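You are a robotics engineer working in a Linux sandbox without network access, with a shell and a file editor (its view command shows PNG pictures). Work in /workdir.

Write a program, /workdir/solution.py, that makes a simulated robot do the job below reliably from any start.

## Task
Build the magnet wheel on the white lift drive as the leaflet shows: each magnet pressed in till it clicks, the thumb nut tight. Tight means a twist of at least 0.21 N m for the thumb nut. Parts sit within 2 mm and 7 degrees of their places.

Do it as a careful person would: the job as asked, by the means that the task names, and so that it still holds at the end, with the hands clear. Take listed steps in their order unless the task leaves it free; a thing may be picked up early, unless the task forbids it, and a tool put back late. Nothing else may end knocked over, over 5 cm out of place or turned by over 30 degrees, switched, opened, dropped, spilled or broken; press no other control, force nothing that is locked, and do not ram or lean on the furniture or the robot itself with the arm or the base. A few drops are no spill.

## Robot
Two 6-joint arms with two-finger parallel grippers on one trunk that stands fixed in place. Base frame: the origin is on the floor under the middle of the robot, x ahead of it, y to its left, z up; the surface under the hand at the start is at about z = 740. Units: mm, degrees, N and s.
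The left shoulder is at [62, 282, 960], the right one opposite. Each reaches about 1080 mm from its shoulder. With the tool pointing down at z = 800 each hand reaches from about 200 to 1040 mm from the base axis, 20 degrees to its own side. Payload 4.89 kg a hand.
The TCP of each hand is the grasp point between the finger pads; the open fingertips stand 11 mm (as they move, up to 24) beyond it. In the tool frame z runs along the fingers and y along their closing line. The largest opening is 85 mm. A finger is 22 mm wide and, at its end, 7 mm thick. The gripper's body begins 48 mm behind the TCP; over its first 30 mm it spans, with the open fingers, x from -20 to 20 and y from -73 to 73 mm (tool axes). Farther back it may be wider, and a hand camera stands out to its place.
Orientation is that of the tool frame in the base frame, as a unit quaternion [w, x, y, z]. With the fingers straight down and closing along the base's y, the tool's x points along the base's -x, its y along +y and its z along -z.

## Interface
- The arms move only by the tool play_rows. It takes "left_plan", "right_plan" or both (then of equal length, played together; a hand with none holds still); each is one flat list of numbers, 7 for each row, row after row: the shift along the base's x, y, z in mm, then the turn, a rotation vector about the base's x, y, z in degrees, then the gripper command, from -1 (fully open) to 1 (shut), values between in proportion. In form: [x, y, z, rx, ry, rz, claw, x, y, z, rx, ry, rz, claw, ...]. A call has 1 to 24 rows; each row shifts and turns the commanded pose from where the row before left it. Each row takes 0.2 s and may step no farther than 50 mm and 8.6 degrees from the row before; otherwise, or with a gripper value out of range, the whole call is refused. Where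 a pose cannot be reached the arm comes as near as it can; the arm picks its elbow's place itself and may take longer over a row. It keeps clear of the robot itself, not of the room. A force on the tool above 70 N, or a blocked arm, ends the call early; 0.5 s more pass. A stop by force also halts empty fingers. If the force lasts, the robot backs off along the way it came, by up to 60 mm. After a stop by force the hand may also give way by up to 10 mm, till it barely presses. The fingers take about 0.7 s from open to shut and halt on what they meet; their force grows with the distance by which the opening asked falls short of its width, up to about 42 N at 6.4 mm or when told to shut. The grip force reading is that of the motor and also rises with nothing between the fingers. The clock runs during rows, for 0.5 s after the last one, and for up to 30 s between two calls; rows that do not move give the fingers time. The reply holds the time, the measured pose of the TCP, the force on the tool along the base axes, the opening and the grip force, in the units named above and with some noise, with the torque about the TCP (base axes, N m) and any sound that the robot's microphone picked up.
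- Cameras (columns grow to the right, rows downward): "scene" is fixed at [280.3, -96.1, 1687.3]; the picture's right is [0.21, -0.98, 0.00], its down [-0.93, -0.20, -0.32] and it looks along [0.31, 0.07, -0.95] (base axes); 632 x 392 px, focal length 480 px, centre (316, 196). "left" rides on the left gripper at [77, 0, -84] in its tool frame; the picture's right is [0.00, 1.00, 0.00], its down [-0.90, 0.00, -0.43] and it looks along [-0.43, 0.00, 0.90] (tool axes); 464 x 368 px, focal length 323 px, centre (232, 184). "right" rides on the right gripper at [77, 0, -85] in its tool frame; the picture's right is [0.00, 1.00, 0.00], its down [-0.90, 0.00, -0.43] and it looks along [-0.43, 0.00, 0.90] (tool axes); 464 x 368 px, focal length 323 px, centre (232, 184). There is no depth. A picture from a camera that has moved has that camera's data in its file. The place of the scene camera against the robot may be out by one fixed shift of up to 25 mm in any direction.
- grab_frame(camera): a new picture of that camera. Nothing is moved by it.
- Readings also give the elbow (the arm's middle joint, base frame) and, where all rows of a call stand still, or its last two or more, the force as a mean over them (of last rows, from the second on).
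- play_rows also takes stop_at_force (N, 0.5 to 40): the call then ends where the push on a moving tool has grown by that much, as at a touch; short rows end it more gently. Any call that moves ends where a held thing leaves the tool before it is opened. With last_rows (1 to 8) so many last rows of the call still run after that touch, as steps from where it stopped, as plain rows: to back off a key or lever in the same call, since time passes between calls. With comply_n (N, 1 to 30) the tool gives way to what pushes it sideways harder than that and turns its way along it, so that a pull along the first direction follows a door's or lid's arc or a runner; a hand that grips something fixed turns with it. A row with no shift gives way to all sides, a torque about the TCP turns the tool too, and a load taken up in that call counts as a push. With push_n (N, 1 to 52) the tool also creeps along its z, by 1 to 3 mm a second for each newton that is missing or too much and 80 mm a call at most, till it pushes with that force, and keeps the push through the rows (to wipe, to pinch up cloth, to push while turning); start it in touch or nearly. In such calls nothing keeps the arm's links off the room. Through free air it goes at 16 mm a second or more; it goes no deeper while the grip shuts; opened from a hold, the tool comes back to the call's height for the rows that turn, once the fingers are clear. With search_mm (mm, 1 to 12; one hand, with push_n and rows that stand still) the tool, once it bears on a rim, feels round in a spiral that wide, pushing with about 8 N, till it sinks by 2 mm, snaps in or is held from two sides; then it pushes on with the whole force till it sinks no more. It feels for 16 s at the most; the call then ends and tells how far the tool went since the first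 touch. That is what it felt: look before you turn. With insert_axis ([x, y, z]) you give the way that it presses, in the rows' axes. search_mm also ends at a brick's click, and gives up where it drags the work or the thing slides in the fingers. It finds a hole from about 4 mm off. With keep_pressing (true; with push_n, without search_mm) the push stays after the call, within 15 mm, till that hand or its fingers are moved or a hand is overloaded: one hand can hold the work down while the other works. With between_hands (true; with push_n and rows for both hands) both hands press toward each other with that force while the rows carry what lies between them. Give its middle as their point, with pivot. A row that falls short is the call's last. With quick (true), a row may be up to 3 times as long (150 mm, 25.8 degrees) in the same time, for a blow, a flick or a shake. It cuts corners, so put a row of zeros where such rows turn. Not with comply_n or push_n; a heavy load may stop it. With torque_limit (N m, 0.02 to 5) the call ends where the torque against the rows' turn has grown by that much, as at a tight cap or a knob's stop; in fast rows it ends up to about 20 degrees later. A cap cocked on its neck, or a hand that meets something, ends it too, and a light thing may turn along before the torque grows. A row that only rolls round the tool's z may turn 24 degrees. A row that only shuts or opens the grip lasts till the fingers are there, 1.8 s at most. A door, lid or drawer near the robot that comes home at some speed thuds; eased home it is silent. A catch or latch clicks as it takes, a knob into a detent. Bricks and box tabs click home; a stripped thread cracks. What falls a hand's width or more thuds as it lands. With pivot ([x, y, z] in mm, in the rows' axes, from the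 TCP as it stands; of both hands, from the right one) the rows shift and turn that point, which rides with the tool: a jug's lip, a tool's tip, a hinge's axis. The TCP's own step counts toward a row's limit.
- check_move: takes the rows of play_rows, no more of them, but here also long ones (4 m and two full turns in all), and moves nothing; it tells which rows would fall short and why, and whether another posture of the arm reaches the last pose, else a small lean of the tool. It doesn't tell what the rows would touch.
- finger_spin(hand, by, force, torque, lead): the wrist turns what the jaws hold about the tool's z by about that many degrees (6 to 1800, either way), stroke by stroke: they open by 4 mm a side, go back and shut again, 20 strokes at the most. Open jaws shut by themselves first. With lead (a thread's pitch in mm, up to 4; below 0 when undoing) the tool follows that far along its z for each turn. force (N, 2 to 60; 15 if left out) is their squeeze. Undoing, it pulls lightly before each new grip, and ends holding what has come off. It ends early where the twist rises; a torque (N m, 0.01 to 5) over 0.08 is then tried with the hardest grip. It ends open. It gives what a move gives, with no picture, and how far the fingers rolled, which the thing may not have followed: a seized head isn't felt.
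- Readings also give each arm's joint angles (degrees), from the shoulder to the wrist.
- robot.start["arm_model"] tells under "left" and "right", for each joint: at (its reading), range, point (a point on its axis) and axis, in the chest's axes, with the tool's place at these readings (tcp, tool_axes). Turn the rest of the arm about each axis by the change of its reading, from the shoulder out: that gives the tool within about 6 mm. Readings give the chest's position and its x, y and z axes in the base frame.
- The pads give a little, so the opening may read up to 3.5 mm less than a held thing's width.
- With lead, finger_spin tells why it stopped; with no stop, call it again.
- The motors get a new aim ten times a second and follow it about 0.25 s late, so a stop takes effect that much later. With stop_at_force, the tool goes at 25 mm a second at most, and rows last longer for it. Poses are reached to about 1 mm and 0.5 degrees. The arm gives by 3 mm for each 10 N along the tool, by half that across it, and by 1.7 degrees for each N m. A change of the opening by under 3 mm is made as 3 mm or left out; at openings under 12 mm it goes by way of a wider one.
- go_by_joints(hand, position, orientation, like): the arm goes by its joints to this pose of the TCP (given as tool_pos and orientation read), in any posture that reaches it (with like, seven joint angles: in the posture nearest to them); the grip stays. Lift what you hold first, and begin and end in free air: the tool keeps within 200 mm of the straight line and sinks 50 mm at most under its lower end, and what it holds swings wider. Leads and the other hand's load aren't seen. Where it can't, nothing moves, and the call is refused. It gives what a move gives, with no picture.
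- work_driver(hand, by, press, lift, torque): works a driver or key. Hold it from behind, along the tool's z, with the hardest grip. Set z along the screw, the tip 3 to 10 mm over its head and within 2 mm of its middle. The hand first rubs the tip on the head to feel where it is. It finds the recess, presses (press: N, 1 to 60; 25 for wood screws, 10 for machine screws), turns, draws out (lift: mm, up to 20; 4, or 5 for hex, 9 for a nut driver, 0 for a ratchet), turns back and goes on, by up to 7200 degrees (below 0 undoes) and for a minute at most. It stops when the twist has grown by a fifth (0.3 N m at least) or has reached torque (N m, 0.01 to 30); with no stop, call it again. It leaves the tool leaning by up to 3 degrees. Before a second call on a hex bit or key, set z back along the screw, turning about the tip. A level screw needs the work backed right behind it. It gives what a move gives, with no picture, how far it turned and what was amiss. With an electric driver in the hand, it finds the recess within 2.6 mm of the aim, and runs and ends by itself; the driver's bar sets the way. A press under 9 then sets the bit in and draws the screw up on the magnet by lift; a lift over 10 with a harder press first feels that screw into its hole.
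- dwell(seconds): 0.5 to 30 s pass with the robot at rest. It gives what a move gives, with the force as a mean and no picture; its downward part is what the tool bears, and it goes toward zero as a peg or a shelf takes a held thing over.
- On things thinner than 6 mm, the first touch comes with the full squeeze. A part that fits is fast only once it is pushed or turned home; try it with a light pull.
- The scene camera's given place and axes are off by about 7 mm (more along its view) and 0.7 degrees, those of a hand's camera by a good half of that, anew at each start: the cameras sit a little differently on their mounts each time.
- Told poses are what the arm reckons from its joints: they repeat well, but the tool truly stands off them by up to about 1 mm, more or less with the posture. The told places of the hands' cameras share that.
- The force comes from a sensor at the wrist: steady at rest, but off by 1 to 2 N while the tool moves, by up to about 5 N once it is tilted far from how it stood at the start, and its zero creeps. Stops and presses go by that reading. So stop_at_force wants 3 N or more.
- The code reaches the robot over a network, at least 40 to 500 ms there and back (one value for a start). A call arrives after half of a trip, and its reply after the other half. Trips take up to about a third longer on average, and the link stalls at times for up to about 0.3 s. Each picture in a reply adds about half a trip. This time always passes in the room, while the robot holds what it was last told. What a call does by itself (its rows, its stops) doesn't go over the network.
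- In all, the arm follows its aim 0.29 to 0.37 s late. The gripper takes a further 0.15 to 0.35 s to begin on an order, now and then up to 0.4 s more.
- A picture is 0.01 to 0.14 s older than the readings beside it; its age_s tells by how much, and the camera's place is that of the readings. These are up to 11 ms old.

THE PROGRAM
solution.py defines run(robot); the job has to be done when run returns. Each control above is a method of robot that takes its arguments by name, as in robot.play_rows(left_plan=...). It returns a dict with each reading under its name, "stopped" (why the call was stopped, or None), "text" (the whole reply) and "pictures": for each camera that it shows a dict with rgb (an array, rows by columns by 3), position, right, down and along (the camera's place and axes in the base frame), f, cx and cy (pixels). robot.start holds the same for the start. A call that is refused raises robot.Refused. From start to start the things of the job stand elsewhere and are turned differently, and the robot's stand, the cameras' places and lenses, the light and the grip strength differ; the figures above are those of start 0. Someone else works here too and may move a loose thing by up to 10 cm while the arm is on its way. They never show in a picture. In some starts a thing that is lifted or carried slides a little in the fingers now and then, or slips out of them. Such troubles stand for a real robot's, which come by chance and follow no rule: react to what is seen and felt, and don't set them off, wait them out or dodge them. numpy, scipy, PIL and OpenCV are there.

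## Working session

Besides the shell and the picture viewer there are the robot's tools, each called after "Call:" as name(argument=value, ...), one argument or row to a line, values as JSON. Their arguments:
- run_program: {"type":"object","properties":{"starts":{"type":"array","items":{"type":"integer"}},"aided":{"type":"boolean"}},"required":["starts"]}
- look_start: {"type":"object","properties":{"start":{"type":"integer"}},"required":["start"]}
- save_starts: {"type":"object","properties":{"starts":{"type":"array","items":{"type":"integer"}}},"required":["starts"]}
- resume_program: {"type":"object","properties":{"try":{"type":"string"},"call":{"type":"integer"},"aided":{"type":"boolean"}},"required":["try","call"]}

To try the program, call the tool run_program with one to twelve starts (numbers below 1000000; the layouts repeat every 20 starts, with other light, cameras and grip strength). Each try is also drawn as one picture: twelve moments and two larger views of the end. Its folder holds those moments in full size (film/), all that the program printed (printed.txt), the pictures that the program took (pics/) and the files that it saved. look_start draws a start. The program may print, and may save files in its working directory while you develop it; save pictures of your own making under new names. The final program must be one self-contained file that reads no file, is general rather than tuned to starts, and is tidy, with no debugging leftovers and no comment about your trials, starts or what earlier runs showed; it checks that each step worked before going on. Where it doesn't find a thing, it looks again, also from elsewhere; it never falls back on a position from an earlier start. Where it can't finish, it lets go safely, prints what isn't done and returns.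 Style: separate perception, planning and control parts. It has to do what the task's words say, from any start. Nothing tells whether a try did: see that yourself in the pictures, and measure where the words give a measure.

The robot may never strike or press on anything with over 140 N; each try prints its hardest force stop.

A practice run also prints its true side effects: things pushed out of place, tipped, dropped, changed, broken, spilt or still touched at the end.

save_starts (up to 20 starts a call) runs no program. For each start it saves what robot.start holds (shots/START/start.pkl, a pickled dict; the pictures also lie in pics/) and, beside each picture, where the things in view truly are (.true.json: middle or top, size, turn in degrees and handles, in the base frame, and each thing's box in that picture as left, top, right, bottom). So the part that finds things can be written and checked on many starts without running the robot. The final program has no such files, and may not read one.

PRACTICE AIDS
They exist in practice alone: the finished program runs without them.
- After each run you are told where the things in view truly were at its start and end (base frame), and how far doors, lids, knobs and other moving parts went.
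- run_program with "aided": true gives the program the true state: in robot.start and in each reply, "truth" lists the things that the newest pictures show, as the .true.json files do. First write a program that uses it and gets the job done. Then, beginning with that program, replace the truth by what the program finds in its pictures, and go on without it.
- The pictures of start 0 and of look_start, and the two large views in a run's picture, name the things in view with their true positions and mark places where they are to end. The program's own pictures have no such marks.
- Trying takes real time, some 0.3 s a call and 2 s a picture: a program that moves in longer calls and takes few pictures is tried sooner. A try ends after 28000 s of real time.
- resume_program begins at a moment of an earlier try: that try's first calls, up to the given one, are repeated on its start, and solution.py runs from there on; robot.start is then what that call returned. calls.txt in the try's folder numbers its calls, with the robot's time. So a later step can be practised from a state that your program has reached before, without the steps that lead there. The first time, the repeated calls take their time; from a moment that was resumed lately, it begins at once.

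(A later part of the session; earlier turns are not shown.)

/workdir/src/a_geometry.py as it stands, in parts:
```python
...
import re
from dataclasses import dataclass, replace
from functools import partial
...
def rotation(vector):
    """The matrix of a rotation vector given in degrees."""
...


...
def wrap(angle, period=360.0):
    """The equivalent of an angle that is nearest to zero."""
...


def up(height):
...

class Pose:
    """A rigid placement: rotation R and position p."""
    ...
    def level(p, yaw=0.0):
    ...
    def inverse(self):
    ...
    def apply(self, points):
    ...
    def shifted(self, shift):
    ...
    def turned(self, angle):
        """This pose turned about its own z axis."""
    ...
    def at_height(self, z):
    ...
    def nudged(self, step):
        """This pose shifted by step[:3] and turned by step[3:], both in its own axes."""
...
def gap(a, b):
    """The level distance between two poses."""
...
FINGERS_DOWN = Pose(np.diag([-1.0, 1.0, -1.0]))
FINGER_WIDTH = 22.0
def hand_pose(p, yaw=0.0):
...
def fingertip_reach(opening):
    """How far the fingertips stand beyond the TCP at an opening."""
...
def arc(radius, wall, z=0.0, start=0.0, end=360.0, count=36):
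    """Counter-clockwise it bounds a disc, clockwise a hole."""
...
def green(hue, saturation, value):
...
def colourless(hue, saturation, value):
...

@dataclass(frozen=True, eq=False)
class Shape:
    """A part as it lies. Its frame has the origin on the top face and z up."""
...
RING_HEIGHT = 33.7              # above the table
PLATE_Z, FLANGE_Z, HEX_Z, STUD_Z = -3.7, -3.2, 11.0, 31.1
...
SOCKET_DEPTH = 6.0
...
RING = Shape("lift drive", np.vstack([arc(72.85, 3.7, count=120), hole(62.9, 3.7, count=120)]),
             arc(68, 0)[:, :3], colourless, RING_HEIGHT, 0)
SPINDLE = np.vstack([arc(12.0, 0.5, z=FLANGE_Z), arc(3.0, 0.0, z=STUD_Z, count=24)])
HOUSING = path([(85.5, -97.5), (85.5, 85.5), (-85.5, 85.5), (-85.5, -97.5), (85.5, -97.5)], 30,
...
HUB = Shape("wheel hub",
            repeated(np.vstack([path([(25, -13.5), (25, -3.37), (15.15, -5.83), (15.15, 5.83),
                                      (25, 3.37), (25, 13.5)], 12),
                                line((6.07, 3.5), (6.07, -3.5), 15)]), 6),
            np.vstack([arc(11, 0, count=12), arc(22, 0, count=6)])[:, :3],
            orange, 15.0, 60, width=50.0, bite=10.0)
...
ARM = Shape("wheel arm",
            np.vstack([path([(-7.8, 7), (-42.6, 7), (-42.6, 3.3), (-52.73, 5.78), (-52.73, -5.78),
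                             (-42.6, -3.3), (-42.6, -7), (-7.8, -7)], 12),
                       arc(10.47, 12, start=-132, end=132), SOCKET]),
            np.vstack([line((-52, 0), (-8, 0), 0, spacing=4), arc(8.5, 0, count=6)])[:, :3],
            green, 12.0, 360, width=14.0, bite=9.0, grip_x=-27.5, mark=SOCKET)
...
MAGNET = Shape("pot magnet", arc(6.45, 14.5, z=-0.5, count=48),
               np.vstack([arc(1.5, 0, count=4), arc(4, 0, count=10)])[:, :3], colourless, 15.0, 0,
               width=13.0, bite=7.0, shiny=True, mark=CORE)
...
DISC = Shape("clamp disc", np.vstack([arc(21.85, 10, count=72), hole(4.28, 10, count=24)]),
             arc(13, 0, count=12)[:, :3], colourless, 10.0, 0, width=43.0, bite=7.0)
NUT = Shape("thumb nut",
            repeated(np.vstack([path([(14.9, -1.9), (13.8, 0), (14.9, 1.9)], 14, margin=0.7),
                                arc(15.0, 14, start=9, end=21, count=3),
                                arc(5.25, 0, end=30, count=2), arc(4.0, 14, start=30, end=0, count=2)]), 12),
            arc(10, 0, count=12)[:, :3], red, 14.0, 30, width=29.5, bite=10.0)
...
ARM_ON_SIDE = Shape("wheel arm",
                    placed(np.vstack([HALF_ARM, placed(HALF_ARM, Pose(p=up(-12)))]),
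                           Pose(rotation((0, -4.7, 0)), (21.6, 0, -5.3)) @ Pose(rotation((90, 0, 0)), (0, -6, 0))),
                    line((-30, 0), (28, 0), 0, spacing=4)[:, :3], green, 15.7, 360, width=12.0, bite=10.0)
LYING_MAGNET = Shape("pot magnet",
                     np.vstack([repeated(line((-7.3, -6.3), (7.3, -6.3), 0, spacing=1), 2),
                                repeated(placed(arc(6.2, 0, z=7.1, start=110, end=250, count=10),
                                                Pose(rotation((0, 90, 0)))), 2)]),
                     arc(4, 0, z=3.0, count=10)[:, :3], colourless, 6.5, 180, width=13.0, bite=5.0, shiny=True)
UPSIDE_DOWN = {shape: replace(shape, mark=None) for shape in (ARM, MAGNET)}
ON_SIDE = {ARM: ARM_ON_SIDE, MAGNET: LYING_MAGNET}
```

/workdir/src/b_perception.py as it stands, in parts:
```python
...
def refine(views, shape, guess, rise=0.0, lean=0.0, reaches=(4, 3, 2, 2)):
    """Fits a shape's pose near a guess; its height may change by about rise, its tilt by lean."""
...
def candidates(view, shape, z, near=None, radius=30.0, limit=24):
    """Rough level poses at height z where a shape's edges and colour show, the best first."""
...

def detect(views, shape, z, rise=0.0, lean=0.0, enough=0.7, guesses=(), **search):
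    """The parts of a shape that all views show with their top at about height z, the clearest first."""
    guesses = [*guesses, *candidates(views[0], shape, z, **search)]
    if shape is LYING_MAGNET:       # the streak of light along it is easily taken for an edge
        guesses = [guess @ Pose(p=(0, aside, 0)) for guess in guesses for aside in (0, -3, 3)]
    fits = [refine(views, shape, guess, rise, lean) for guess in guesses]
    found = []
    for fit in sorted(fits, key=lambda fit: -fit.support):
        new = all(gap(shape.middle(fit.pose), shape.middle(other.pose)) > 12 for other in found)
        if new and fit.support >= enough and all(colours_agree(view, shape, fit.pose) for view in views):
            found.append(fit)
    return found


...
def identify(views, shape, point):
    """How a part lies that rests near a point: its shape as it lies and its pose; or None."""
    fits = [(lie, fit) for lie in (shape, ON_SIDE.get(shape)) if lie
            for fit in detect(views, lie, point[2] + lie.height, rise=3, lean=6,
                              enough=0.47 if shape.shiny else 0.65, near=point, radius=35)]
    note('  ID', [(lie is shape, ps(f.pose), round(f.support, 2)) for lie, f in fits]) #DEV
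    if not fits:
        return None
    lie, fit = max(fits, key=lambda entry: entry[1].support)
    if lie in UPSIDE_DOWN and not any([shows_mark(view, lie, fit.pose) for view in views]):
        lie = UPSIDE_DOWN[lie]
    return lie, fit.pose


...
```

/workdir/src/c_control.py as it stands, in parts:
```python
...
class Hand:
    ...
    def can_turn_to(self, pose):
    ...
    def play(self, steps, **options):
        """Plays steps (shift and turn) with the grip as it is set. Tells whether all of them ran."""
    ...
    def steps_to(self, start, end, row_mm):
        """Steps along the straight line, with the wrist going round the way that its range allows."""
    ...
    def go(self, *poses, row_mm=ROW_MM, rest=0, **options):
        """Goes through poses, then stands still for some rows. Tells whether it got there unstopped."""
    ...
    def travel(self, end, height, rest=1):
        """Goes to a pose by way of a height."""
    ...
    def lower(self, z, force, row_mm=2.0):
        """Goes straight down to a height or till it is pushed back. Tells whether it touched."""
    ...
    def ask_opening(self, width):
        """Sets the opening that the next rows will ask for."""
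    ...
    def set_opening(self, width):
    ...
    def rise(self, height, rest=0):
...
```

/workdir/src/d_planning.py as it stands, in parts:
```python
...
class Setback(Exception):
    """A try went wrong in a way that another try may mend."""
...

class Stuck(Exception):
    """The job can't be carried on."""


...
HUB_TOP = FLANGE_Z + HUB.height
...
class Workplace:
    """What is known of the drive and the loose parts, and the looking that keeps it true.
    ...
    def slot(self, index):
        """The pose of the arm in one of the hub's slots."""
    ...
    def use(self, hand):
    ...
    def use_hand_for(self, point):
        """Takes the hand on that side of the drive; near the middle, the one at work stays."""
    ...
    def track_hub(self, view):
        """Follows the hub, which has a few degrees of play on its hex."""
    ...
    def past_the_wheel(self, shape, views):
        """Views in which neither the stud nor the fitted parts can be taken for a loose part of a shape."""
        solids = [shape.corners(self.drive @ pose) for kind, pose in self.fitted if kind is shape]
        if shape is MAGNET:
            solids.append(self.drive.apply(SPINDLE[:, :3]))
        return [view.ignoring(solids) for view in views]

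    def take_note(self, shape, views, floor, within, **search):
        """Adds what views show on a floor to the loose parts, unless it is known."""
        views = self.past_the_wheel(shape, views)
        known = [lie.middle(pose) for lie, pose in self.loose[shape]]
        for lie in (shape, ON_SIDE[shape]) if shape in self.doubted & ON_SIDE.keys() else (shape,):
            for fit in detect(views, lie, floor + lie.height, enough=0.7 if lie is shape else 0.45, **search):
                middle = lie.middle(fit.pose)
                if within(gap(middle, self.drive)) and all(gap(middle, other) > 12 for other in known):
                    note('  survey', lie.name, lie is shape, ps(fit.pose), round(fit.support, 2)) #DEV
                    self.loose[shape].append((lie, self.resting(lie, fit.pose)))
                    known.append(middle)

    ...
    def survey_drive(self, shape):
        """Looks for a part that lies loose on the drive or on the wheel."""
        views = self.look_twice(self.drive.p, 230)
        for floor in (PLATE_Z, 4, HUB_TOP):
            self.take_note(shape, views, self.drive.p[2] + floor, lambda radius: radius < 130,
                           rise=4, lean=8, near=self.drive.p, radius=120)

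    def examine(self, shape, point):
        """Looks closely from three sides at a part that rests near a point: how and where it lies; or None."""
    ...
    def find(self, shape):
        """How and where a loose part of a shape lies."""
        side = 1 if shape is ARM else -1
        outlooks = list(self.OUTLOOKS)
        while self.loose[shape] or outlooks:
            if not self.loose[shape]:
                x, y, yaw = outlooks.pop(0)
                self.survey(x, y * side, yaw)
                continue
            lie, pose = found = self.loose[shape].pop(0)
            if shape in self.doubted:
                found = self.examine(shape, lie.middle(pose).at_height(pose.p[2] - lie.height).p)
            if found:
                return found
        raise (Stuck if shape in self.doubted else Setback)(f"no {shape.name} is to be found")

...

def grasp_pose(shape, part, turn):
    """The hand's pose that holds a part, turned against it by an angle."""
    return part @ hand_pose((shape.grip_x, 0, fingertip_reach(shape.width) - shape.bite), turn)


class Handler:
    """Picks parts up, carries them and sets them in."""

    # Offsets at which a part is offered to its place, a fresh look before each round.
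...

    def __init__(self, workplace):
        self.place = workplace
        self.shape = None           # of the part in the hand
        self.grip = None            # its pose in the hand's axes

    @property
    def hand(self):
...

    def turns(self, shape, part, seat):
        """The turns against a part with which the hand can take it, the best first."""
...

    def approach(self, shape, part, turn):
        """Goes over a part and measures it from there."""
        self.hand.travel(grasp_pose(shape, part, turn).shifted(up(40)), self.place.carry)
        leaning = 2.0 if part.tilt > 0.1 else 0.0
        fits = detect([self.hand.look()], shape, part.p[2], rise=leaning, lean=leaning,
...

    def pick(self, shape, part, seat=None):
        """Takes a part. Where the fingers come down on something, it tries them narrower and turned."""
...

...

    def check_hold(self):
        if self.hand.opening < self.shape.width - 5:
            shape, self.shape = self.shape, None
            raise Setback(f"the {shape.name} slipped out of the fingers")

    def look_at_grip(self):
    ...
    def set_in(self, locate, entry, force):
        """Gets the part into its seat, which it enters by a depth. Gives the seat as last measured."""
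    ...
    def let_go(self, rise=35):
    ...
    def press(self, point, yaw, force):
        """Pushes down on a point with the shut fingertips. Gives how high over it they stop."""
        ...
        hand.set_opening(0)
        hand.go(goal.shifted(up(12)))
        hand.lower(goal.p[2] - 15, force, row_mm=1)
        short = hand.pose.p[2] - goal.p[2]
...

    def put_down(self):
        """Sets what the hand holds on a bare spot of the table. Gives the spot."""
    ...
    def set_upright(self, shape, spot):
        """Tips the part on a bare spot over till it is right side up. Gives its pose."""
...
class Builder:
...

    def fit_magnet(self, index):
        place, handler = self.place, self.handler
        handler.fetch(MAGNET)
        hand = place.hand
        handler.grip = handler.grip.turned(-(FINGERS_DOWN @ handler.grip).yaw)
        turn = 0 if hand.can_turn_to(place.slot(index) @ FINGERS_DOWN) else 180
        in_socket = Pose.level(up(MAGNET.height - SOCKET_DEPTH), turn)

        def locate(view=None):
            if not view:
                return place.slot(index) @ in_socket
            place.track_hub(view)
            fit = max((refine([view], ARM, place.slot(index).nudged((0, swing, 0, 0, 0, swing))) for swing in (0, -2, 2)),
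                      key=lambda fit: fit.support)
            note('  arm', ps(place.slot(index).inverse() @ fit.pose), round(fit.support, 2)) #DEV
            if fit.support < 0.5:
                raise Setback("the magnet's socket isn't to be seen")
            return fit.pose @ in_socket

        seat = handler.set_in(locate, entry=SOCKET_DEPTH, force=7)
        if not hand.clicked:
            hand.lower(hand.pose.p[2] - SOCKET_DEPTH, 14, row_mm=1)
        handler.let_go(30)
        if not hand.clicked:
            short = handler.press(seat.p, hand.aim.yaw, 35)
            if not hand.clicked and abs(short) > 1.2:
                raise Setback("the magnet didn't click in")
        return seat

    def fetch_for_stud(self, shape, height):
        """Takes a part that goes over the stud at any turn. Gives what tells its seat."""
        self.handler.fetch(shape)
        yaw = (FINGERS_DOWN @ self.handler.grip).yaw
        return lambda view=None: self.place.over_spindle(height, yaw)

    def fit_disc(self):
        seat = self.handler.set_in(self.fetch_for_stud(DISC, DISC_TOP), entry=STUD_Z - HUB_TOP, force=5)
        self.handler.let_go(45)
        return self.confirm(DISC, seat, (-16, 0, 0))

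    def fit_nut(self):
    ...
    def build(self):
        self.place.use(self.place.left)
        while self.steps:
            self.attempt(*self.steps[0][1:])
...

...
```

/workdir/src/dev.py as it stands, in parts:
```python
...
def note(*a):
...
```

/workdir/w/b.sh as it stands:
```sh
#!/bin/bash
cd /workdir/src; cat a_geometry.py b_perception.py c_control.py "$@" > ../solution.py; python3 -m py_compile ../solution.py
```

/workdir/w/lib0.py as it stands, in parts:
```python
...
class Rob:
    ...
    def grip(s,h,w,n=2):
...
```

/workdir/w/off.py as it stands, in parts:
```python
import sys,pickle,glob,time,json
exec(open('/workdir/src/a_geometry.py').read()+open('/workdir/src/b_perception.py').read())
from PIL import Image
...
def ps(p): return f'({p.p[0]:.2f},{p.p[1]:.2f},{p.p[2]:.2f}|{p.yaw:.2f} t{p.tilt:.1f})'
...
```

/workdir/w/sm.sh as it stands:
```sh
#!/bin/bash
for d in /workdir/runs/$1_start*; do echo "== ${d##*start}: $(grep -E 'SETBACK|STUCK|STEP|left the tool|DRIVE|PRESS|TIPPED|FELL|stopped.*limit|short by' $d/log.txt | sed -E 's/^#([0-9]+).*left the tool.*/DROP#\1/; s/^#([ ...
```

```bash
cd /workdir; cat > w/ed.py <<'E'
def sub(f, a, b):
    f='/workdir/src/'+f
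    s=open(f).read(); assert s.count(a)==1,(f,a,s.count(a)); open(f,'w').write(s.replace(a,b))
def between(f, a, z, b):
    f='/workdir/src/'+f
    s=open(f).read(); assert s.count(a)==1,(f,a,s.count(a)); i=s.index(a); j=s.index(z,i); open(f,'w').write(s[:i]+b+s[j:])
A,B,C,D='a_geometry.py','b_perception.py','c_control.py','d_planning.py'
E
python3 - <<'E'
exec(open('/workdir/w/ed.py').read())
sub(A,'''@dataclass(frozen=True, eq=False)
class Shape:''','''def colourless_or_green(*hsv):
    return colourless(*hsv) | green(*hsv)


@dataclass(frozen=True, eq=False)
class Shape:''')
sub(A,'''             arc(68, 0)[:, :3], colourless, RING_HEIGHT, 0)
''','''             arc(68, 0)[:, :3], colourless_or_green, RING_HEIGHT, 0)
RING_PIECES = [np.vstack([arc(radius, 0, start=start, end=start + 24, count=4)[:, :3] for radius in (64, 72)])
               for start in range(0, 360, 20)]
''')
sub(A,'''ON_SIDE = {ARM: ARM_ON_SIDE, MAGNET: LYING_MAGNET}
''','''ON_SIDE = {ARM: ARM_ON_SIDE, MAGNET: LYING_MAGNET}


def poses_like(shape, guess, fallen):
    """The poses to try for a rough level guess. A fallen arm may lean on something."""
    if shape is LYING_MAGNET:       # the streak of light along it is easily taken for an edge
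        return [guess @ Pose(p=(0, aside, 0)) for aside in (0, -3, 3)]
    middle = shape.middle(Pose())
    pitches = range(-45, 46, 15) if fallen and shape.period == 360 else (0,)
    return [guess @ middle @ Pose(rotation((0, pitch, 0))) @ middle.inverse() for pitch in pitches]


@dataclass(frozen=True)
class Hold:
    """A way to take a part."""
    pose: Pose                  # of the hand, in the part's frame
    width: float                # of the part between the pads
    room: float                 # by how much the fingers open wider than that


def usual_holds(shape, part):
    """The holds by which a part can be fitted, with the fingers narrower and narrower."""
    if shape is ARM:
        turns = (0, 0, 0)
    else:       # near the hand's home turn, with the fingers on the flats or notches
        turns = wrap(part.yaw + 90, shape.period or 1) - part.yaw + np.array((0, 60, -60))
    pinch = (shape.grip_x, 0, fingertip_reach(shape.width) - shape.bite)
    return [Hold(hand_pose(pinch, turn), shape.width, room) for turn, room in zip(turns, (14, 9, 5))]


def makeshift_holds(shape):
    """Holds for just getting a part out of where it lies: across it, by its ends, and off its middle."""
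    turns = (0, 90) if shape.period >= 180 else (90, 30, 150)
    holds = []
    for way in (0, 1, -1):
        for turn in turns:
            facing = shape.middle(Pose()).at_height(0).turned(turn)
            edge = facing.inverse().apply(shape.outline[:, :3])
            shift = way * (20 if shape.period == 360 and turn == 0 else 6)
            between = edge[np.abs(edge[:, 0] - shift) < FINGER_WIDTH / 2, 1]
            width = float(np.ptp(between))
            pinch = (shift, between.min() + width / 2, fingertip_reach(width) - shape.bite)
            holds.append(Hold(facing @ hand_pose(pinch), width, 9))
    return holds
''')
between(B,'def detect(','    fits = [refine','''def detect(views, shape, z, rise=0.0, lean=0.0, enough=0.7, guesses=(), fallen=False, **search):
    """The parts of a shape that all views show with their top at about height z, the clearest first."""
    guesses = [pose for guess in (*guesses, *candidates(views[0], shape, z, **search))
               for pose in poses_like(shape, guess, fallen)]
''')
sub(B,"enough=0.47 if shape.shiny else 0.65, near=point, radius=35)]","enough=0.47 if shape.shiny else 0.65, fallen=True, near=point, radius=35)]")
sub(D,'''class Stuck(Exception):''','''class HemmedIn(Setback):
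    """The fingers find no room beside a part."""


class Stuck(Exception):''')
sub(D,'''        """Views in which neither the stud nor the fitted parts can be taken for a loose part of a shape."""''','''        """Views in which neither the drive nor the fitted parts can be taken for a loose part of a shape."""''')
sub(D,"solids.append(self.drive.apply(SPINDLE[:, :3]))","solids += [self.drive.apply(corners) for corners in (SPINDLE[:, :3], *RING_PIECES)]")
sub(D,'''        for lie in (shape, ON_SIDE[shape]) if shape in self.doubted & ON_SIDE.keys() else (shape,):
            for fit in detect(views, lie, floor + lie.height, enough=0.7 if lie is shape else 0.45, **search):
''','''        fallen = shape in self.doubted
        for lie in (shape, ON_SIDE[shape]) if fallen and shape in ON_SIDE else (shape,):
            for fit in detect(views, lie, floor + lie.height, enough=0.7 if lie is shape else 0.45, fallen=fallen,
                              **search):
''')
sub(D,"for floor in (PLATE_Z, 4, HUB_TOP):","for floor in (PLATE_Z, 4, HUB_TOP, -12, -20):")
sub(D,"found = self.examine(shape, lie.middle(pose).at_height(pose.p[2] - lie.height).p)","found = self.examine(shape, lie.middle(pose).p - up(lie.height))")
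between(D,'def grasp_pose(','class Handler:','')
between(D,'    def turns(self, shape, part, seat):','        leaning = 2.0','''    def approach(self, shape, part, hold):
        """Goes over a part and measures it from there."""
        self.hand.ask_opening(hold.width + hold.room)
        self.hand.travel((part @ hold.pose).shifted(up(40)), self.place.carry)
''')
between(D,'    def pick(self, shape, part, seat=None):','    def check_hold','''    def pick(self, shape, part, holds, seat=None):
        """Takes a part by the first hold for which the wrist has the range and the fingers find room."""
        hand = self.place.use_hand_for(part.p)
        for hold in holds:
            if not all(hand.can_turn_to(pose @ hold.pose) for pose in (part, seat) if pose):
                hold = replace(hold, pose=hold.pose.turned(180))
            part = self.approach(shape, part, hold)
            grasp = part @ hold.pose
            if not all(hand.go(grasp @ Pose(p=up(-back)), row_mm=4, stop_at_force=6) for back in (shape.bite + 6, 0)):
                hand.rise(1.5)
            if hand.pose.p[2] - grasp.p[2] < shape.bite - self.LEAST_BITE:
                break
            hand.rise(30)
        else:
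            raise HemmedIn(f"the fingers find no room beside the {shape.name}")
        hand.set_opening(0)
        hand.clicked = False
        self.shape, self.grip, self.width = shape, hand.pose.inverse() @ part, hold.width
        if not -3.5 < hand.opening - hold.width < 2.0:
            self.let_go()
            raise Setback(f"the fingers missed the {shape.name}")

    def fetch(self, shape, seat=None):
        """Takes a loose part. One that has fallen over or is hemmed in is first set right on a bare spot."""
        lie, part = self.place.find(shape)
        if lie is shape and part.tilt < 8:
            with suppress(HemmedIn):
                self.pick(shape, part, usual_holds(shape, part), seat)
                return
        self.pick(lie, part, makeshift_holds(lie))
        part = self.set_upright(shape, self.put_down())
        self.pick(shape, part, usual_holds(shape, part), seat)

''')
sub(A,"from dataclasses import","from contextlib import suppress\nfrom dataclasses import")
sub(D,'''        self.grip = None            # its pose in the hand's axes
''','''        self.grip = None            # its pose in the hand's axes
        self.width = 0.0            # its width between the pads
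''')
sub(D,"if self.hand.opening < self.shape.width - 5:","if self.hand.opening < self.width - 5:")
sub(D,'''        shape, self.shape = self.shape, None
        self.hand.set_opening(max(shape.width, self.hand.opening) + 9)
''','''        self.shape = None
        self.hand.set_opening(max(self.width, self.hand.opening) + 9)
''')
between(D,'    def fit_magnet(self, index):','    def fetch_for_stud','''    def fit_magnet(self, index):
        place = self.place
        seat = self.magnet_in_socket(index) or self.bring_magnet(index)
        if not place.hand.clicked:
            short = self.handler.press(seat.p, place.hand.aim.yaw, 35)
            if not place.hand.clicked and abs(short) > 1.2:
                raise Setback("the magnet didn't click in")
        return seat

    def magnet_in_socket(self, index):
        """The seat of a magnet that has dropped into the socket or was left there; or None."""
        place = self.place
        seat = place.slot(index).shifted(up(MAGNET.height - SOCKET_DEPTH))
        found = MAGNET in place.doubted and place.examine(MAGNET, seat.p - up(MAGNET.height - 2))
        if not found or found[0] is not MAGNET or gap(found[1], seat) > 4:
            return None
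        place.hand.clicked = False
        return found[1].at_height(seat.p[2])

    def bring_magnet(self, index):
        """Sets a magnet into an arm's socket and pushes it down. Gives its seat."""
        place, handler = self.place, self.handler
        handler.fetch(MAGNET)
        hand = place.hand
        handler.grip = handler.grip.turned(-(FINGERS_DOWN @ handler.grip).yaw)
        turn = 0 if hand.can_turn_to(place.slot(index) @ FINGERS_DOWN) else 180
        in_socket = Pose.level(up(MAGNET.height - SOCKET_DEPTH), turn)

        def locate(view=None):
            if not view:
                return place.slot(index) @ in_socket
            place.track_hub(view)
            guesses = (place.slot(index).nudged((0, swing, 0, 0, 0, swing)) for swing in (0, -2, 2))
            fit = max((refine([view], ARM, guess) for guess in guesses), key=lambda fit: fit.support)
            note('  arm', ps(place.slot(index).inverse() @ fit.pose), round(fit.support, 2)) #DEV
            if fit.support < 0.5:
                raise Setback("the magnet's socket isn't to be seen")
            return fit.pose @ in_socket

        seat = handler.set_in(locate, entry=SOCKET_DEPTH, force=7)
        if not hand.clicked:
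            hand.lower(hand.pose.p[2] - SOCKET_DEPTH, 14, row_mm=1)
        handler.let_go(30)
        return seat

''')
sub(D,'''        self.place.use(self.place.left)
        while''','''        for hand in (self.place.left, self.place.right):    # both are calibrated while the drive is bare
            self.place.use(hand)
        while''')
sub(D,'''        hand.go(goal.shifted(up(12)))
''','''        hand.travel(goal.shifted(up(12)), goal.p[2] + 25, rest=0)
''')
E
cat > src/x10.py <<'E'


# ---- experiment: let every part of some shapes fall once while it is carried
import random as _random
_take_aim = Handler.take_aim
_DONE = set(); _B = []
_init = Builder.__init__
def _keep(self, robot): _init(self, robot); _B.append(self); _random.seed(int(robot.start['pictures']['scene']['rgb'].sum()))
Builder.__init__ = _keep
def _dropping(self, locate):
    hand, place, shape = self.hand, self.place, self.shape
    name = _B[0].steps[0][0]
    if name in _STOP: raise Stuck('enough')
    if shape in _SHAPES and name not in _DONE:
        _DONE.add(name)
        end = (locate() @ self.grip.inverse()).at_height(place.carry)
        top = hand.aim.at_height(place.carry)
        hand.go(top)
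        steps = hand.steps_to(top, end, 25)
        k = _random.randrange(len(steps) // 4, len(steps))
        if k > 18: hand.play(steps[:k - 18]); steps = steps[k - 18:]; k = 18
        steps = (steps + [np.zeros(6)] * 3)[:k + 5]
        claw = 1 - 2 * (shape.width + 12) / 85
        plan = [float(v) for i, s in enumerate(steps) for v in (*s, 1.0 if i < k - 2 else claw)]
        hand.reading = hand.robot.play_rows(**{hand.side + '_plan': plan}); hand.aim = hand.pose
        hand.set_opening(0)
        note('FELL', shape.name, f'{k}/{len(steps)}')
    return _take_aim(self, locate)
Handler.take_aim = _dropping
_sd = Workplace.survey_drive
def _sd2(self, shape):
    _sd(self, shape)
    note('TRUTH', [(t['centre'], t['yaw'], t['tilt']) for t in (self.hand.robot.truth or []) if t['name'] == shape.name and (t['tilt'] > 2 or t['centre'][2] not in (750, 751, 780, 787))])
Workplace.survey_drive = _sd2
E
echo "_SHAPES = (ARM,); _STOP = ('magnet 1',)" > src/xa.py; echo "_SHAPES = (MAGNET,); _STOP = ('the clamp disc',)" > src/xm.py
sed -i 's/SETBACK|STUCK/SETBACK|TRUTH|STUCK/' w/sm.sh
w/b.sh d_planning.py dev.py x10.py xa.py && echo ok; python3 - <<'E'
exec(open('/workdir/w/off.py').read())
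for s in (ARM,ARM_ON_SIDE,LYING_MAGNET,MAGNET,HUB,NUT,DISC):
    print(s.name,[(ps(h.pose),round(h.width,1)) for h in makeshift_holds(s)][:6])
E
```

```text
ok
wheel arm [('(-18.75,-0.00,14.70|-0.00 t0.0)', 14.0), ('(-21.14,-0.00,8.69|90.00 t0.0)', 63.2), ('(1.25,-0.00,14.40|-0.00 t0.0)', 20.9), ('(-21.14,6.00,8.69|90.00 t0.0)', 63.2), ('(-38.75,-0.00,14.70|-0.00 t0.0)', 14.0), ('(-21.14,-6.00,8.69|90.00 t0.0)', 63.2)]
wheel arm [('(-1.00,0.00,13.67|-0.00 t0.0)', 12.0), ('(0.54,-0.00,7.95|90.00 t0.0)', 62.0), ('(19.00,0.00,13.67|-0.00 t0.0)', 12.0), ('(0.54,6.00,7.95|90.00 t0.0)', 62.0), ('(-21.00,0.00,13.67|-0.00 t0.0)', 12.0), ('(0.54,-6.00,7.95|90.00 t0.0)', 62.0)]
pot magnet [('(-0.00,0.00,18.68|-0.00 t0.0)', 12.6), ('(-0.00,-0.00,18.69|90.00 t0.0)', 14.2), ('(6.00,0.00,18.68|-0.00 t0.0)', 12.6), ('(0.00,6.00,18.69|90.00 t0.0)', 14.2), ('(-6.00,0.00,18.68|-0.00 t0.0)', 12.6), ('(-0.00,-6.00,18.69|90.00 t0.0)', 14.2)]
pot magnet [('(-0.00,-0.00,16.68|90.00 t0.0)', 12.9), ('(-0.00,-0.00,16.68|30.00 t0.0)', 12.9), ('(-0.00,-0.00,16.68|150.00 t0.0)', 12.9), ('(0.00,6.00,16.68|90.00 t0.0)', 12.9), ('(5.20,3.00,16.68|30.00 t0.0)', 12.9), ('(-5.20,3.00,16.68|150.00 t0.0)', 12.9)]
wheel hub [('(-0.00,-0.00,10.50|90.00 t0.0)', 50.0), ('(0.00,-0.00,10.50|30.00 t0.0)', 50.0), ('(-0.00,-0.00,10.50|150.00 t0.0)', 50.0), ('(-0.00,6.00,10.50|90.00 t0.0)', 50.0), ('(5.20,3.00,10.50|30.00 t0.0)', 50.0), ('(-5.20,3.00,10.50|150.00 t0.0)', 50.0)]
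thumb nut [('(-0.00,0.00,13.02|90.00 t0.0)', 29.4), ('(-0.00,-0.00,13.02|30.00 t0.0)', 29.4), ('(-0.00,0.00,13.02|150.00 t0.0)', 29.4), ('(-0.00,6.00,13.02|90.00 t0.0)', 29.4), ('(5.20,3.00,13.02|30.00 t0.0)', 29.4), ('(-5.20,3.00,13.02|150.00 t0.0)', 29.4)]
clamp disc [('(-0.00,-0.00,14.45|90.00 t0.0)', 43.7), ('(-0.00,-0.00,14.45|30.00 t0.0)', 43.7), ('(-0.00,-0.00,14.45|150.00 t0.0)', 43.7), ('(-0.00,6.00,14.45|90.00 t0.0)', 43.7), ('(5.20,3.00,14.45|30.00 t0.0)', 43.7), ('(-5.20,3.00,14.45|150.00 t0.0)', 43.7)]
```

Call:
run_program(
  starts=[0,2,4,5,7,9],
  aided=true,
)

```text
start 0: the program ran to its end; ended at 1554 s after 629 calls; force stops 2, the hardest at 70 N; side effects: none; picture: runs/025_start0/film.png
truly, at the start (base frame, mm): lift drive middle [576.0, 21.0, 772.0], turned 98.0 degrees; wheel hub middle [664.0, -174.0, 751.0], turned -83.0 degrees; wheel arm middle [543.0, 312.0, 750.0], turned -86.0 degrees; wheel arm middle [543.0, 208.0, 750.0], turned 84.0 degrees; wheel arm middle [605.0, 312.0, 750.0], turned -96.0 degrees; wheel arm middle [605.0, 208.0, 750.0], turned 95.0 degrees; wheel arm middle [667.0, 312.0, 750.0], turned -82.0 degrees; wheel arm middle [667.0, 208.0, 750.0], turned 88.0 degrees; clamp disc middle [655.0, -250.0, 749.0], turned -97.0 degrees; pot magnet middle [548.0, -180.0, 751.0], turned 83.0 degrees; pot magnet middle [542.0, -230.0, 751.0], turned 83.0 degrees; pot magnet middle [536.0, -279.0, 751.0], turned 83.0 degrees; pot magnet middle [594.0, -186.0, 751.0], turned 83.0 degrees; pot magnet middle [588.0, -235.0, 751.0], turned 83.0 degrees; pot magnet middle [582.0, -285.0, 751.0], turned 83.0 degrees; thumb nut middle [646.0, -317.0, 751.0], turned 83.0 degrees
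truly, at the end (base frame, mm): lift drive middle [576.0, 21.0, 772.0], turned 98.0 degrees; wheel hub middle [570.0, 20.0, 778.0], turned -82.0 degrees; wheel arm middle [543.0, 312.0, 750.0], turned -86.0 degrees; wheel arm middle [521.0, 116.0, 746.0], turned 25.0 degrees; wheel arm middle [605.0, 312.0, 750.0], turned -96.0 degrees; wheel arm middle [526.0, 38.0, 780.0], turned 158.0 degrees; wheel arm middle [627.0, 154.0, 756.0], turned 146.0 degrees; wheel arm middle [564.0, 67.0, 780.0], turned 98.0 degrees; clamp disc middle [655.0, -250.0, 749.0], turned -97.0 degrees; pot magnet middle [548.0, -180.0, 751.0], turned 83.0 degrees; pot magnet middle [542.0, -230.0, 751.0], turned 83.0 degrees; pot magnet middle [536.0, -279.0, 751.0], turned 83.0 degrees; pot magnet middle [594.0, -186.0, 751.0], turned 83.0 degrees; pot magnet middle [588.0, -235.0, 751.0], turned 83.0 degrees; pot magnet middle [582.0, -285.0, 751.0], turned 83.0 degrees; thumb nut middle [646.0, -317.0, 751.0], turned 83.0 degrees
Setback: the wheel arm slipped out of the fingers.
Setback: the wheel arm isn't where it was.
Setback: the wheel arm slipped out of the fingers.
Setback: the wheel arm slipped out of the fingers.
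Setback: the fingers find no room beside the wheel arm.
Setback: the fingers find no room beside the wheel arm.
Setback: the fingers find no room beside the wheel arm.
Setback: the fingers find no room beside the wheel arm.
Setback: the fingers find no room beside the wheel arm.
Stopped: too many setbacks. Not fitted: wheel arm 3, wheel arm 4, wheel arm 5, wheel arm 6, magnet 1, magnet 2, magnet 3, magnet 4, magnet 5, magnet 6, the clamp disc, the thumb nut.

start 2: the program ran to its end; ended at 1594 s after 601 calls; force stops 0; side effects: none; picture: runs/025_start2/film.png
truly, at the start (base frame, mm): lift drive middle [648.0, -37.0, 772.0], turned -78.0 degrees; wheel hub middle [713.0, -229.0, 751.0], turned -83.0 degrees; wheel arm middle [593.0, 262.0, 750.0], turned -86.0 degrees; wheel arm middle [593.0, 158.0, 750.0], turned 84.0 degrees; wheel arm middle [655.0, 262.0, 750.0], turned -96.0 degrees; wheel arm middle [655.0, 158.0, 750.0], turned 95.0 degrees; wheel arm middle [717.0, 262.0, 750.0], turned -82.0 degrees; wheel arm middle [717.0, 158.0, 750.0], turned 88.0 degrees; clamp disc middle [703.0, -304.0, 749.0], turned -97.0 degrees; pot magnet middle [598.0, -234.0, 751.0], turned 83.0 degrees; pot magnet middle [591.0, -284.0, 751.0], turned 83.0 degrees; pot magnet middle [585.0, -333.0, 751.0], turned 83.0 degrees; pot magnet middle [643.0, -240.0, 751.0], turned 83.0 degrees; pot magnet middle [637.0, -290.0, 751.0], turned 83.0 degrees; pot magnet middle [630.0, -339.0, 751.0], turned 83.0 degrees; thumb nut middle [694.0, -372.0, 751.0], turned 83.0 degrees
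truly, at the end (base frame, mm): lift drive middle [578.0, -49.0, 772.0], turned -77.0 degrees; wheel hub middle [584.0, -48.0, 778.0], turned -76.0 degrees; wheel arm middle [539.0, -35.0, 780.0], turned 163.0 degrees; wheel arm middle [573.0, -2.0, 780.0], turned 102.0 degrees; wheel arm middle [618.0, -16.0, 780.0], turned 43.0 degrees; wheel arm middle [629.0, -62.0, 780.0], turned -17.0 degrees; wheel arm middle [550.0, -80.0, 780.0], turned -137.0 degrees; wheel arm middle [594.0, -94.0, 780.0], turned -78.0 degrees; clamp disc middle [703.0, -304.0, 749.0], turned -97.0 degrees; pot magnet middle [400.0, -19.0, 747.0], turned 82.0 degrees; pot magnet middle [591.0, -284.0, 751.0], turned 83.0 degrees; pot magnet middle [585.0, -333.0, 751.0], turned 83.0 degrees; pot magnet middle [643.0, -240.0, 751.0], turned 83.0 degrees; pot magnet middle [637.0, -290.0, 751.0], turned 83.0 degrees; pot magnet middle [630.0, -339.0, 751.0], turned 83.0 degrees; arm tray middle [654.0, 209.0, 744.0], turned -91.0 degrees
Setback: the wheel arm slipped out of the fingers.
Setback: the wheel arm slipped out of the fingers.
Setback: the wheel arm slipped out of the fingers.
Setback: the wheel arm slipped out of the fingers.
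Setback: the wheel arm slipped out of the fingers.
Setback: the wheel arm slipped out of the fingers.
Stopped: enough. Not fitted: magnet 1, magnet 2, magnet 3, magnet 4, magnet 5, magnet 6, the clamp disc, the thumb nut.

start 4: the program ran to its end; ended at 153 s after 58 calls; force stops 0; side effects: none; picture: runs/025_start4/film.png
truly, at the start (base frame, mm): lift drive middle [657.0, 76.0, 772.0], turned -101.0 degrees; wheel hub middle [704.0, -103.0, 751.0], turned -76.0 degrees; wheel arm middle [593.0, 362.0, 750.0], turned -86.0 degrees; wheel arm middle [593.0, 258.0, 750.0], turned 84.0 degrees; wheel arm middle [655.0, 362.0, 750.0], turned -96.0 degrees; wheel arm middle [655.0, 258.0, 750.0], turned 95.0 degrees; wheel arm middle [717.0, 362.0, 750.0], turned -82.0 degrees; wheel arm middle [717.0, 258.0, 750.0], turned 88.0 degrees; clamp disc middle [704.0, -179.0, 749.0], turned -90.0 degrees; pot magnet middle [590.0, -123.0, 751.0], turned 90.0 degrees; pot magnet middle [590.0, -173.0, 751.0], turned 90.0 degrees; pot magnet middle [590.0, -223.0, 751.0], turned 90.0 degrees; pot magnet middle [636.0, -123.0, 751.0], turned 90.0 degrees; pot magnet middle [636.0, -173.0, 751.0], turned 90.0 degrees; pot magnet middle [636.0, -223.0, 751.0], turned 90.0 degrees; thumb nut middle [704.0, -247.0, 751.0], turned 90.0 degrees
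truly, at the end (base frame, mm): lift drive middle [657.0, 76.0, 772.0], turned -101.0 degrees; wheel hub middle [704.0, -103.0, 751.0], turned -76.0 degrees; wheel arm middle [593.0, 258.0, 750.0], turned 84.0 degrees; wheel arm middle [655.0, 258.0, 750.0], turned 95.0 degrees; wheel arm middle [717.0, 362.0, 750.0], turned -82.0 degrees; clamp disc middle [704.0, -179.0, 749.0], turned -90.0 degrees; pot magnet middle [590.0, -123.0, 751.0], turned 90.0 degrees; pot magnet middle [590.0, -173.0, 751.0], turned 90.0 degrees; pot magnet middle [590.0, -223.0, 751.0], turned 90.0 degrees; pot magnet middle [636.0, -123.0, 751.0], turned 90.0 degrees; pot magnet middle [636.0, -173.0, 751.0], turned 90.0 degrees; pot magnet middle [636.0, -223.0, 751.0], turned 90.0 degrees; thumb nut middle [704.0, -247.0, 751.0], turned 90.0 degrees; arm tray middle [655.0, 310.0, 744.0], turned -90.0 degrees; magnet tray middle [654.0, -173.0, 744.0], turned -90.0 degrees; magnet wheel leaflet middle [900.0, 123.0, 873.0], turned -87.0 degrees
Stopped: the lift drive couldn't be measured. Not fitted: the wheel hub, wheel arm 1, wheel arm 2, wheel arm 3, wheel arm 4, wheel arm 5, wheel arm 6, magnet 1, magnet 2, magnet 3, magnet 4, magnet 5, magnet 6, the clamp disc, the thumb nut.

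start 5: the program ran to its end; ended at 2495 s after 876 calls; force stops 0; side effects: none; picture: runs/025_start5/film.png
truly, at the start (base frame, mm): lift drive middle [576.0, 12.0, 772.0], turned -93.0 degrees; wheel hub middle [655.0, -155.0, 751.0], turned -76.0 degrees; wheel arm middle [549.0, 312.0, 750.0], turned -86.0 degrees; wheel arm middle [549.0, 208.0, 750.0], turned 84.0 degrees; wheel arm middle [611.0, 313.0, 750.0], turned -96.0 degrees; wheel arm middle [611.0, 208.0, 750.0], turned 95.0 degrees; wheel arm middle [673.0, 313.0, 750.0], turned -82.0 degrees; wheel arm middle [673.0, 209.0, 750.0], turned 88.0 degrees; clamp disc middle [655.0, -231.0, 749.0], turned -90.0 degrees; pot magnet middle [541.0, -175.0, 751.0], turned 90.0 degrees; pot magnet middle [541.0, -225.0, 751.0], turned 90.0 degrees; pot magnet middle [541.0, -275.0, 751.0], turned 90.0 degrees; pot magnet middle [587.0, -175.0, 751.0], turned 90.0 degrees; pot magnet middle [587.0, -225.0, 751.0], turned 90.0 degrees; pot magnet middle [587.0, -275.0, 751.0], turned 90.0 degrees; thumb nut middle [655.0, -299.0, 751.0], turned 90.0 degrees
truly, at the end (base frame, mm): lift drive middle [576.0, 12.0, 772.0], turned -93.0 degrees; wheel hub middle [582.0, 12.0, 778.0], turned -97.0 degrees; wheel arm middle [620.0, -15.0, 780.0], turned -34.0 degrees; wheel arm middle [587.0, 113.0, 746.0], turned 13.0 degrees; wheel arm middle [590.0, 139.0, 750.0], turned 0.0 degrees; wheel arm middle [625.0, 32.0, 780.0], turned 26.0 degrees; wheel arm middle [577.0, -35.0, 780.0], turned -94.0 degrees; wheel arm middle [588.0, 59.0, 780.0], turned 81.0 degrees; clamp disc middle [655.0, -231.0, 749.0], turned -90.0 degrees; pot magnet middle [541.0, -175.0, 751.0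], turned 90.0 degrees; pot magnet middle [541.0, -225.0, 751.0], turned 90.0 degrees; pot magnet middle [541.0, -275.0, 751.0], turned 90.0 degrees; pot magnet middle [587.0, -175.0, 751.0], turned 90.0 degrees; pot magnet middle [587.0, -225.0, 751.0], turned 90.0 degrees; pot magnet middle [587.0, -275.0, 751.0], turned 90.0 degrees; thumb nut middle [655.0, -299.0, 751.0], turned 90.0 degrees
Setback: the wheel arm slipped out of the fingers.
Setback: the wheel arm isn't where it was.
Setback: the wheel arm slipped out of the fingers.
Setback: the wheel arm slipped out of the fingers.
Setback: the wheel arm slipped out of the fingers.
Setback: the wheel arm can't be set upright.
Setback: the fingers find no room beside the wheel arm.
Setback: the fingers find no room beside the wheel arm.
Setback: the fingers find no room beside the wheel arm.
Setback: the fingers find no room beside the wheel arm.
Setback: the fingers find no room beside the wheel arm.
Setback: the fingers find no room beside the wheel arm.
Stopped: too many setbacks. Not fitted: wheel arm 5, wheel arm 6, magnet 1, magnet 2, magnet 3, magnet 4, magnet 5, magnet 6, the clamp disc, the thumb nut.

start 7: the program ran to its end; ended at 1797 s after 650 calls; force stops 0; side effects: none; picture: runs/025_start7/film.png
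truly, at the start (base frame, mm): lift drive middle [582.0, 8.0, 772.0], turned -97.0 degrees; wheel hub middle [642.0, -165.0, 751.0], turned -66.0 degrees; wheel arm middle [543.0, 312.0, 750.0], turned -86.0 degrees; wheel arm middle [543.0, 208.0, 750.0], turned 84.0 degrees; wheel arm middle [605.0, 312.0, 750.0], turned -96.0 degrees; wheel arm middle [605.0, 208.0, 750.0], turned 95.0 degrees; wheel arm middle [667.0, 312.0, 750.0], turned -82.0 degrees; wheel arm middle [667.0, 208.0, 750.0], turned 88.0 degrees; clamp disc middle [654.0, -240.0, 749.0], turned -80.0 degrees; pot magnet middle [533.0, -204.0, 751.0], turned 100.0 degrees; pot magnet middle [541.0, -253.0, 751.0], turned 100.0 degrees; pot magnet middle [549.0, -302.0, 751.0], turned 100.0 degrees; pot magnet middle [578.0, -196.0, 751.0], turned 100.0 degrees; pot magnet middle [586.0, -246.0, 751.0], turned 100.0 degrees; pot magnet middle [595.0, -295.0, 751.0], turned 100.0 degrees; thumb nut middle [666.0, -307.0, 751.0], turned 100.0 degrees
truly, at the end (base frame, mm): lift drive middle [582.0, 8.0, 772.0], turned -97.0 degrees; wheel hub middle [588.0, 7.0, 778.0], turned -96.0 degrees; wheel arm middle [626.0, -22.0, 780.0], turned -37.0 degrees; wheel arm middle [583.0, -40.0, 780.0], turned -96.0 degrees; wheel arm middle [631.0, 26.0, 780.0], turned 24.0 degrees; wheel arm middle [594.0, 53.0, 780.0], turned 82.0 degrees; wheel arm middle [544.0, -12.0, 780.0], turned -158.0 degrees; wheel arm middle [551.0, 35.0, 780.0], turned 142.0 degrees; clamp disc middle [654.0, -240.0, 749.0], turned -80.0 degrees; pot magnet middle [533.0, -204.0, 751.0], turned 100.0 degrees; pot magnet middle [541.0, -253.0, 751.0], turned 100.0 degrees; pot magnet middle [549.0, -302.0, 751.0], turned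 100.0 degrees; pot magnet middle [399.0, -19.0, 747.0], turned 100.0 degrees; pot magnet middle [586.0, -246.0, 751.0], turned 100.0 degrees; pot magnet middle [595.0, -295.0, 751.0], turned 100.0 degrees; arm tray middle [605.0, 260.0, 744.0], turned -90.0 degrees
Setback: the wheel arm slipped out of the fingers.
Setback: the wheel arm slipped out of the fingers.
Setback: the wheel arm slipped out of the fingers.
Setback: the wheel arm slipped out of the fingers.
Setback: the wheel arm isn't where it was.
Setback: the wheel arm slipped out of the fingers.
Setback: the wheel arm isn't where it was.
Setback: the wheel arm slipped out of the fingers.
Stopped: enough. Not fitted: magnet 1, magnet 2, magnet 3, magnet 4, magnet 5, magnet 6, the clamp disc, the thumb nut.

start 9: the program ran to its end; ended at 2331 s after 752 calls; force stops 0; side effects: none; picture: runs/025_start9/film.png
truly, at the start (base frame, mm): lift drive middle [573.0, 25.0, 772.0], turned -12.0 degrees; wheel hub middle [646.0, -156.0, 751.0], turned -65.0 degrees; wheel arm middle [543.0, 312.0, 750.0], turned -86.0 degrees; wheel arm middle [543.0, 208.0, 750.0], turned 84.0 degrees; wheel arm middle [605.0, 312.0, 750.0], turned -96.0 degrees; wheel arm middle [605.0, 208.0, 750.0], turned 95.0 degrees; wheel arm middle [667.0, 312.0, 750.0], turned -82.0 degrees; wheel arm middle [667.0, 208.0, 750.0], turned 88.0 degrees; clamp disc middle [660.0, -230.0, 749.0], turned -79.0 degrees; pot magnet middle [538.0, -197.0, 751.0], turned 101.0 degrees; pot magnet middle [547.0, -246.0, 751.0], turned 101.0 degrees; pot magnet middle [557.0, -295.0, 751.0], turned 101.0 degrees; pot magnet middle [583.0, -188.0, 751.0], turned 101.0 degrees; pot magnet middle [592.0, -237.0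, 751.0], turned 101.0 degrees; pot magnet middle [602.0, -287.0, 751.0], turned 101.0 degrees; thumb nut middle [673.0, -297.0, 751.0], turned 101.0 degrees
truly, at the end (base frame, mm): lift drive middle [573.0, 25.0, 772.0], turned -12.0 degrees; wheel hub middle [574.0, 31.0, 778.0], turned -71.0 degrees; wheel arm middle [528.0, 40.0, 780.0], turned 167.0 degrees; wheel arm middle [621.0, 21.0, 780.0], turned -12.0 degrees; wheel arm middle [559.0, 76.0, 780.0], turned 107.0 degrees; wheel arm middle [621.0, 124.0, 765.0], turned 107.0 degrees; wheel arm middle [606.0, 66.0, 780.0], turned 48.0 degrees; wheel arm middle [542.0, -5.0, 780.0], turned -133.0 degrees; clamp disc middle [660.0, -230.0, 749.0], turned -79.0 degrees; pot magnet middle [538.0, -197.0, 751.0], turned 101.0 degrees; pot magnet middle [547.0, -246.0, 751.0], turned 101.0 degrees; pot magnet middle [557.0, -295.0, 751.0], turned 101.0 degrees; pot magnet middle [583.0, -188.0, 751.0], turned 101.0 degrees; pot magnet middle [592.0, -237.0, 751.0], turned 101.0 degrees; pot magnet middle [602.0, -287.0, 751.0], turned 101.0 degrees; thumb nut middle [673.0, -297.0, 751.0], turned 101.0 degrees
Setback: the wheel arm slipped out of the fingers.
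Setback: the wheel arm slipped out of the fingers.
Setback: the wheel arm slipped out of the fingers.
Setback: the wheel arm slipped out of the fingers.
Setback: the wheel arm slipped out of the fingers.
Stopped: no wheel arm is to be found. Not fitted: wheel arm 6, magnet 1, magnet 2, magnet 3, magnet 4, magnet 5, magnet 6, the clamp disc, the thumb nut.
```

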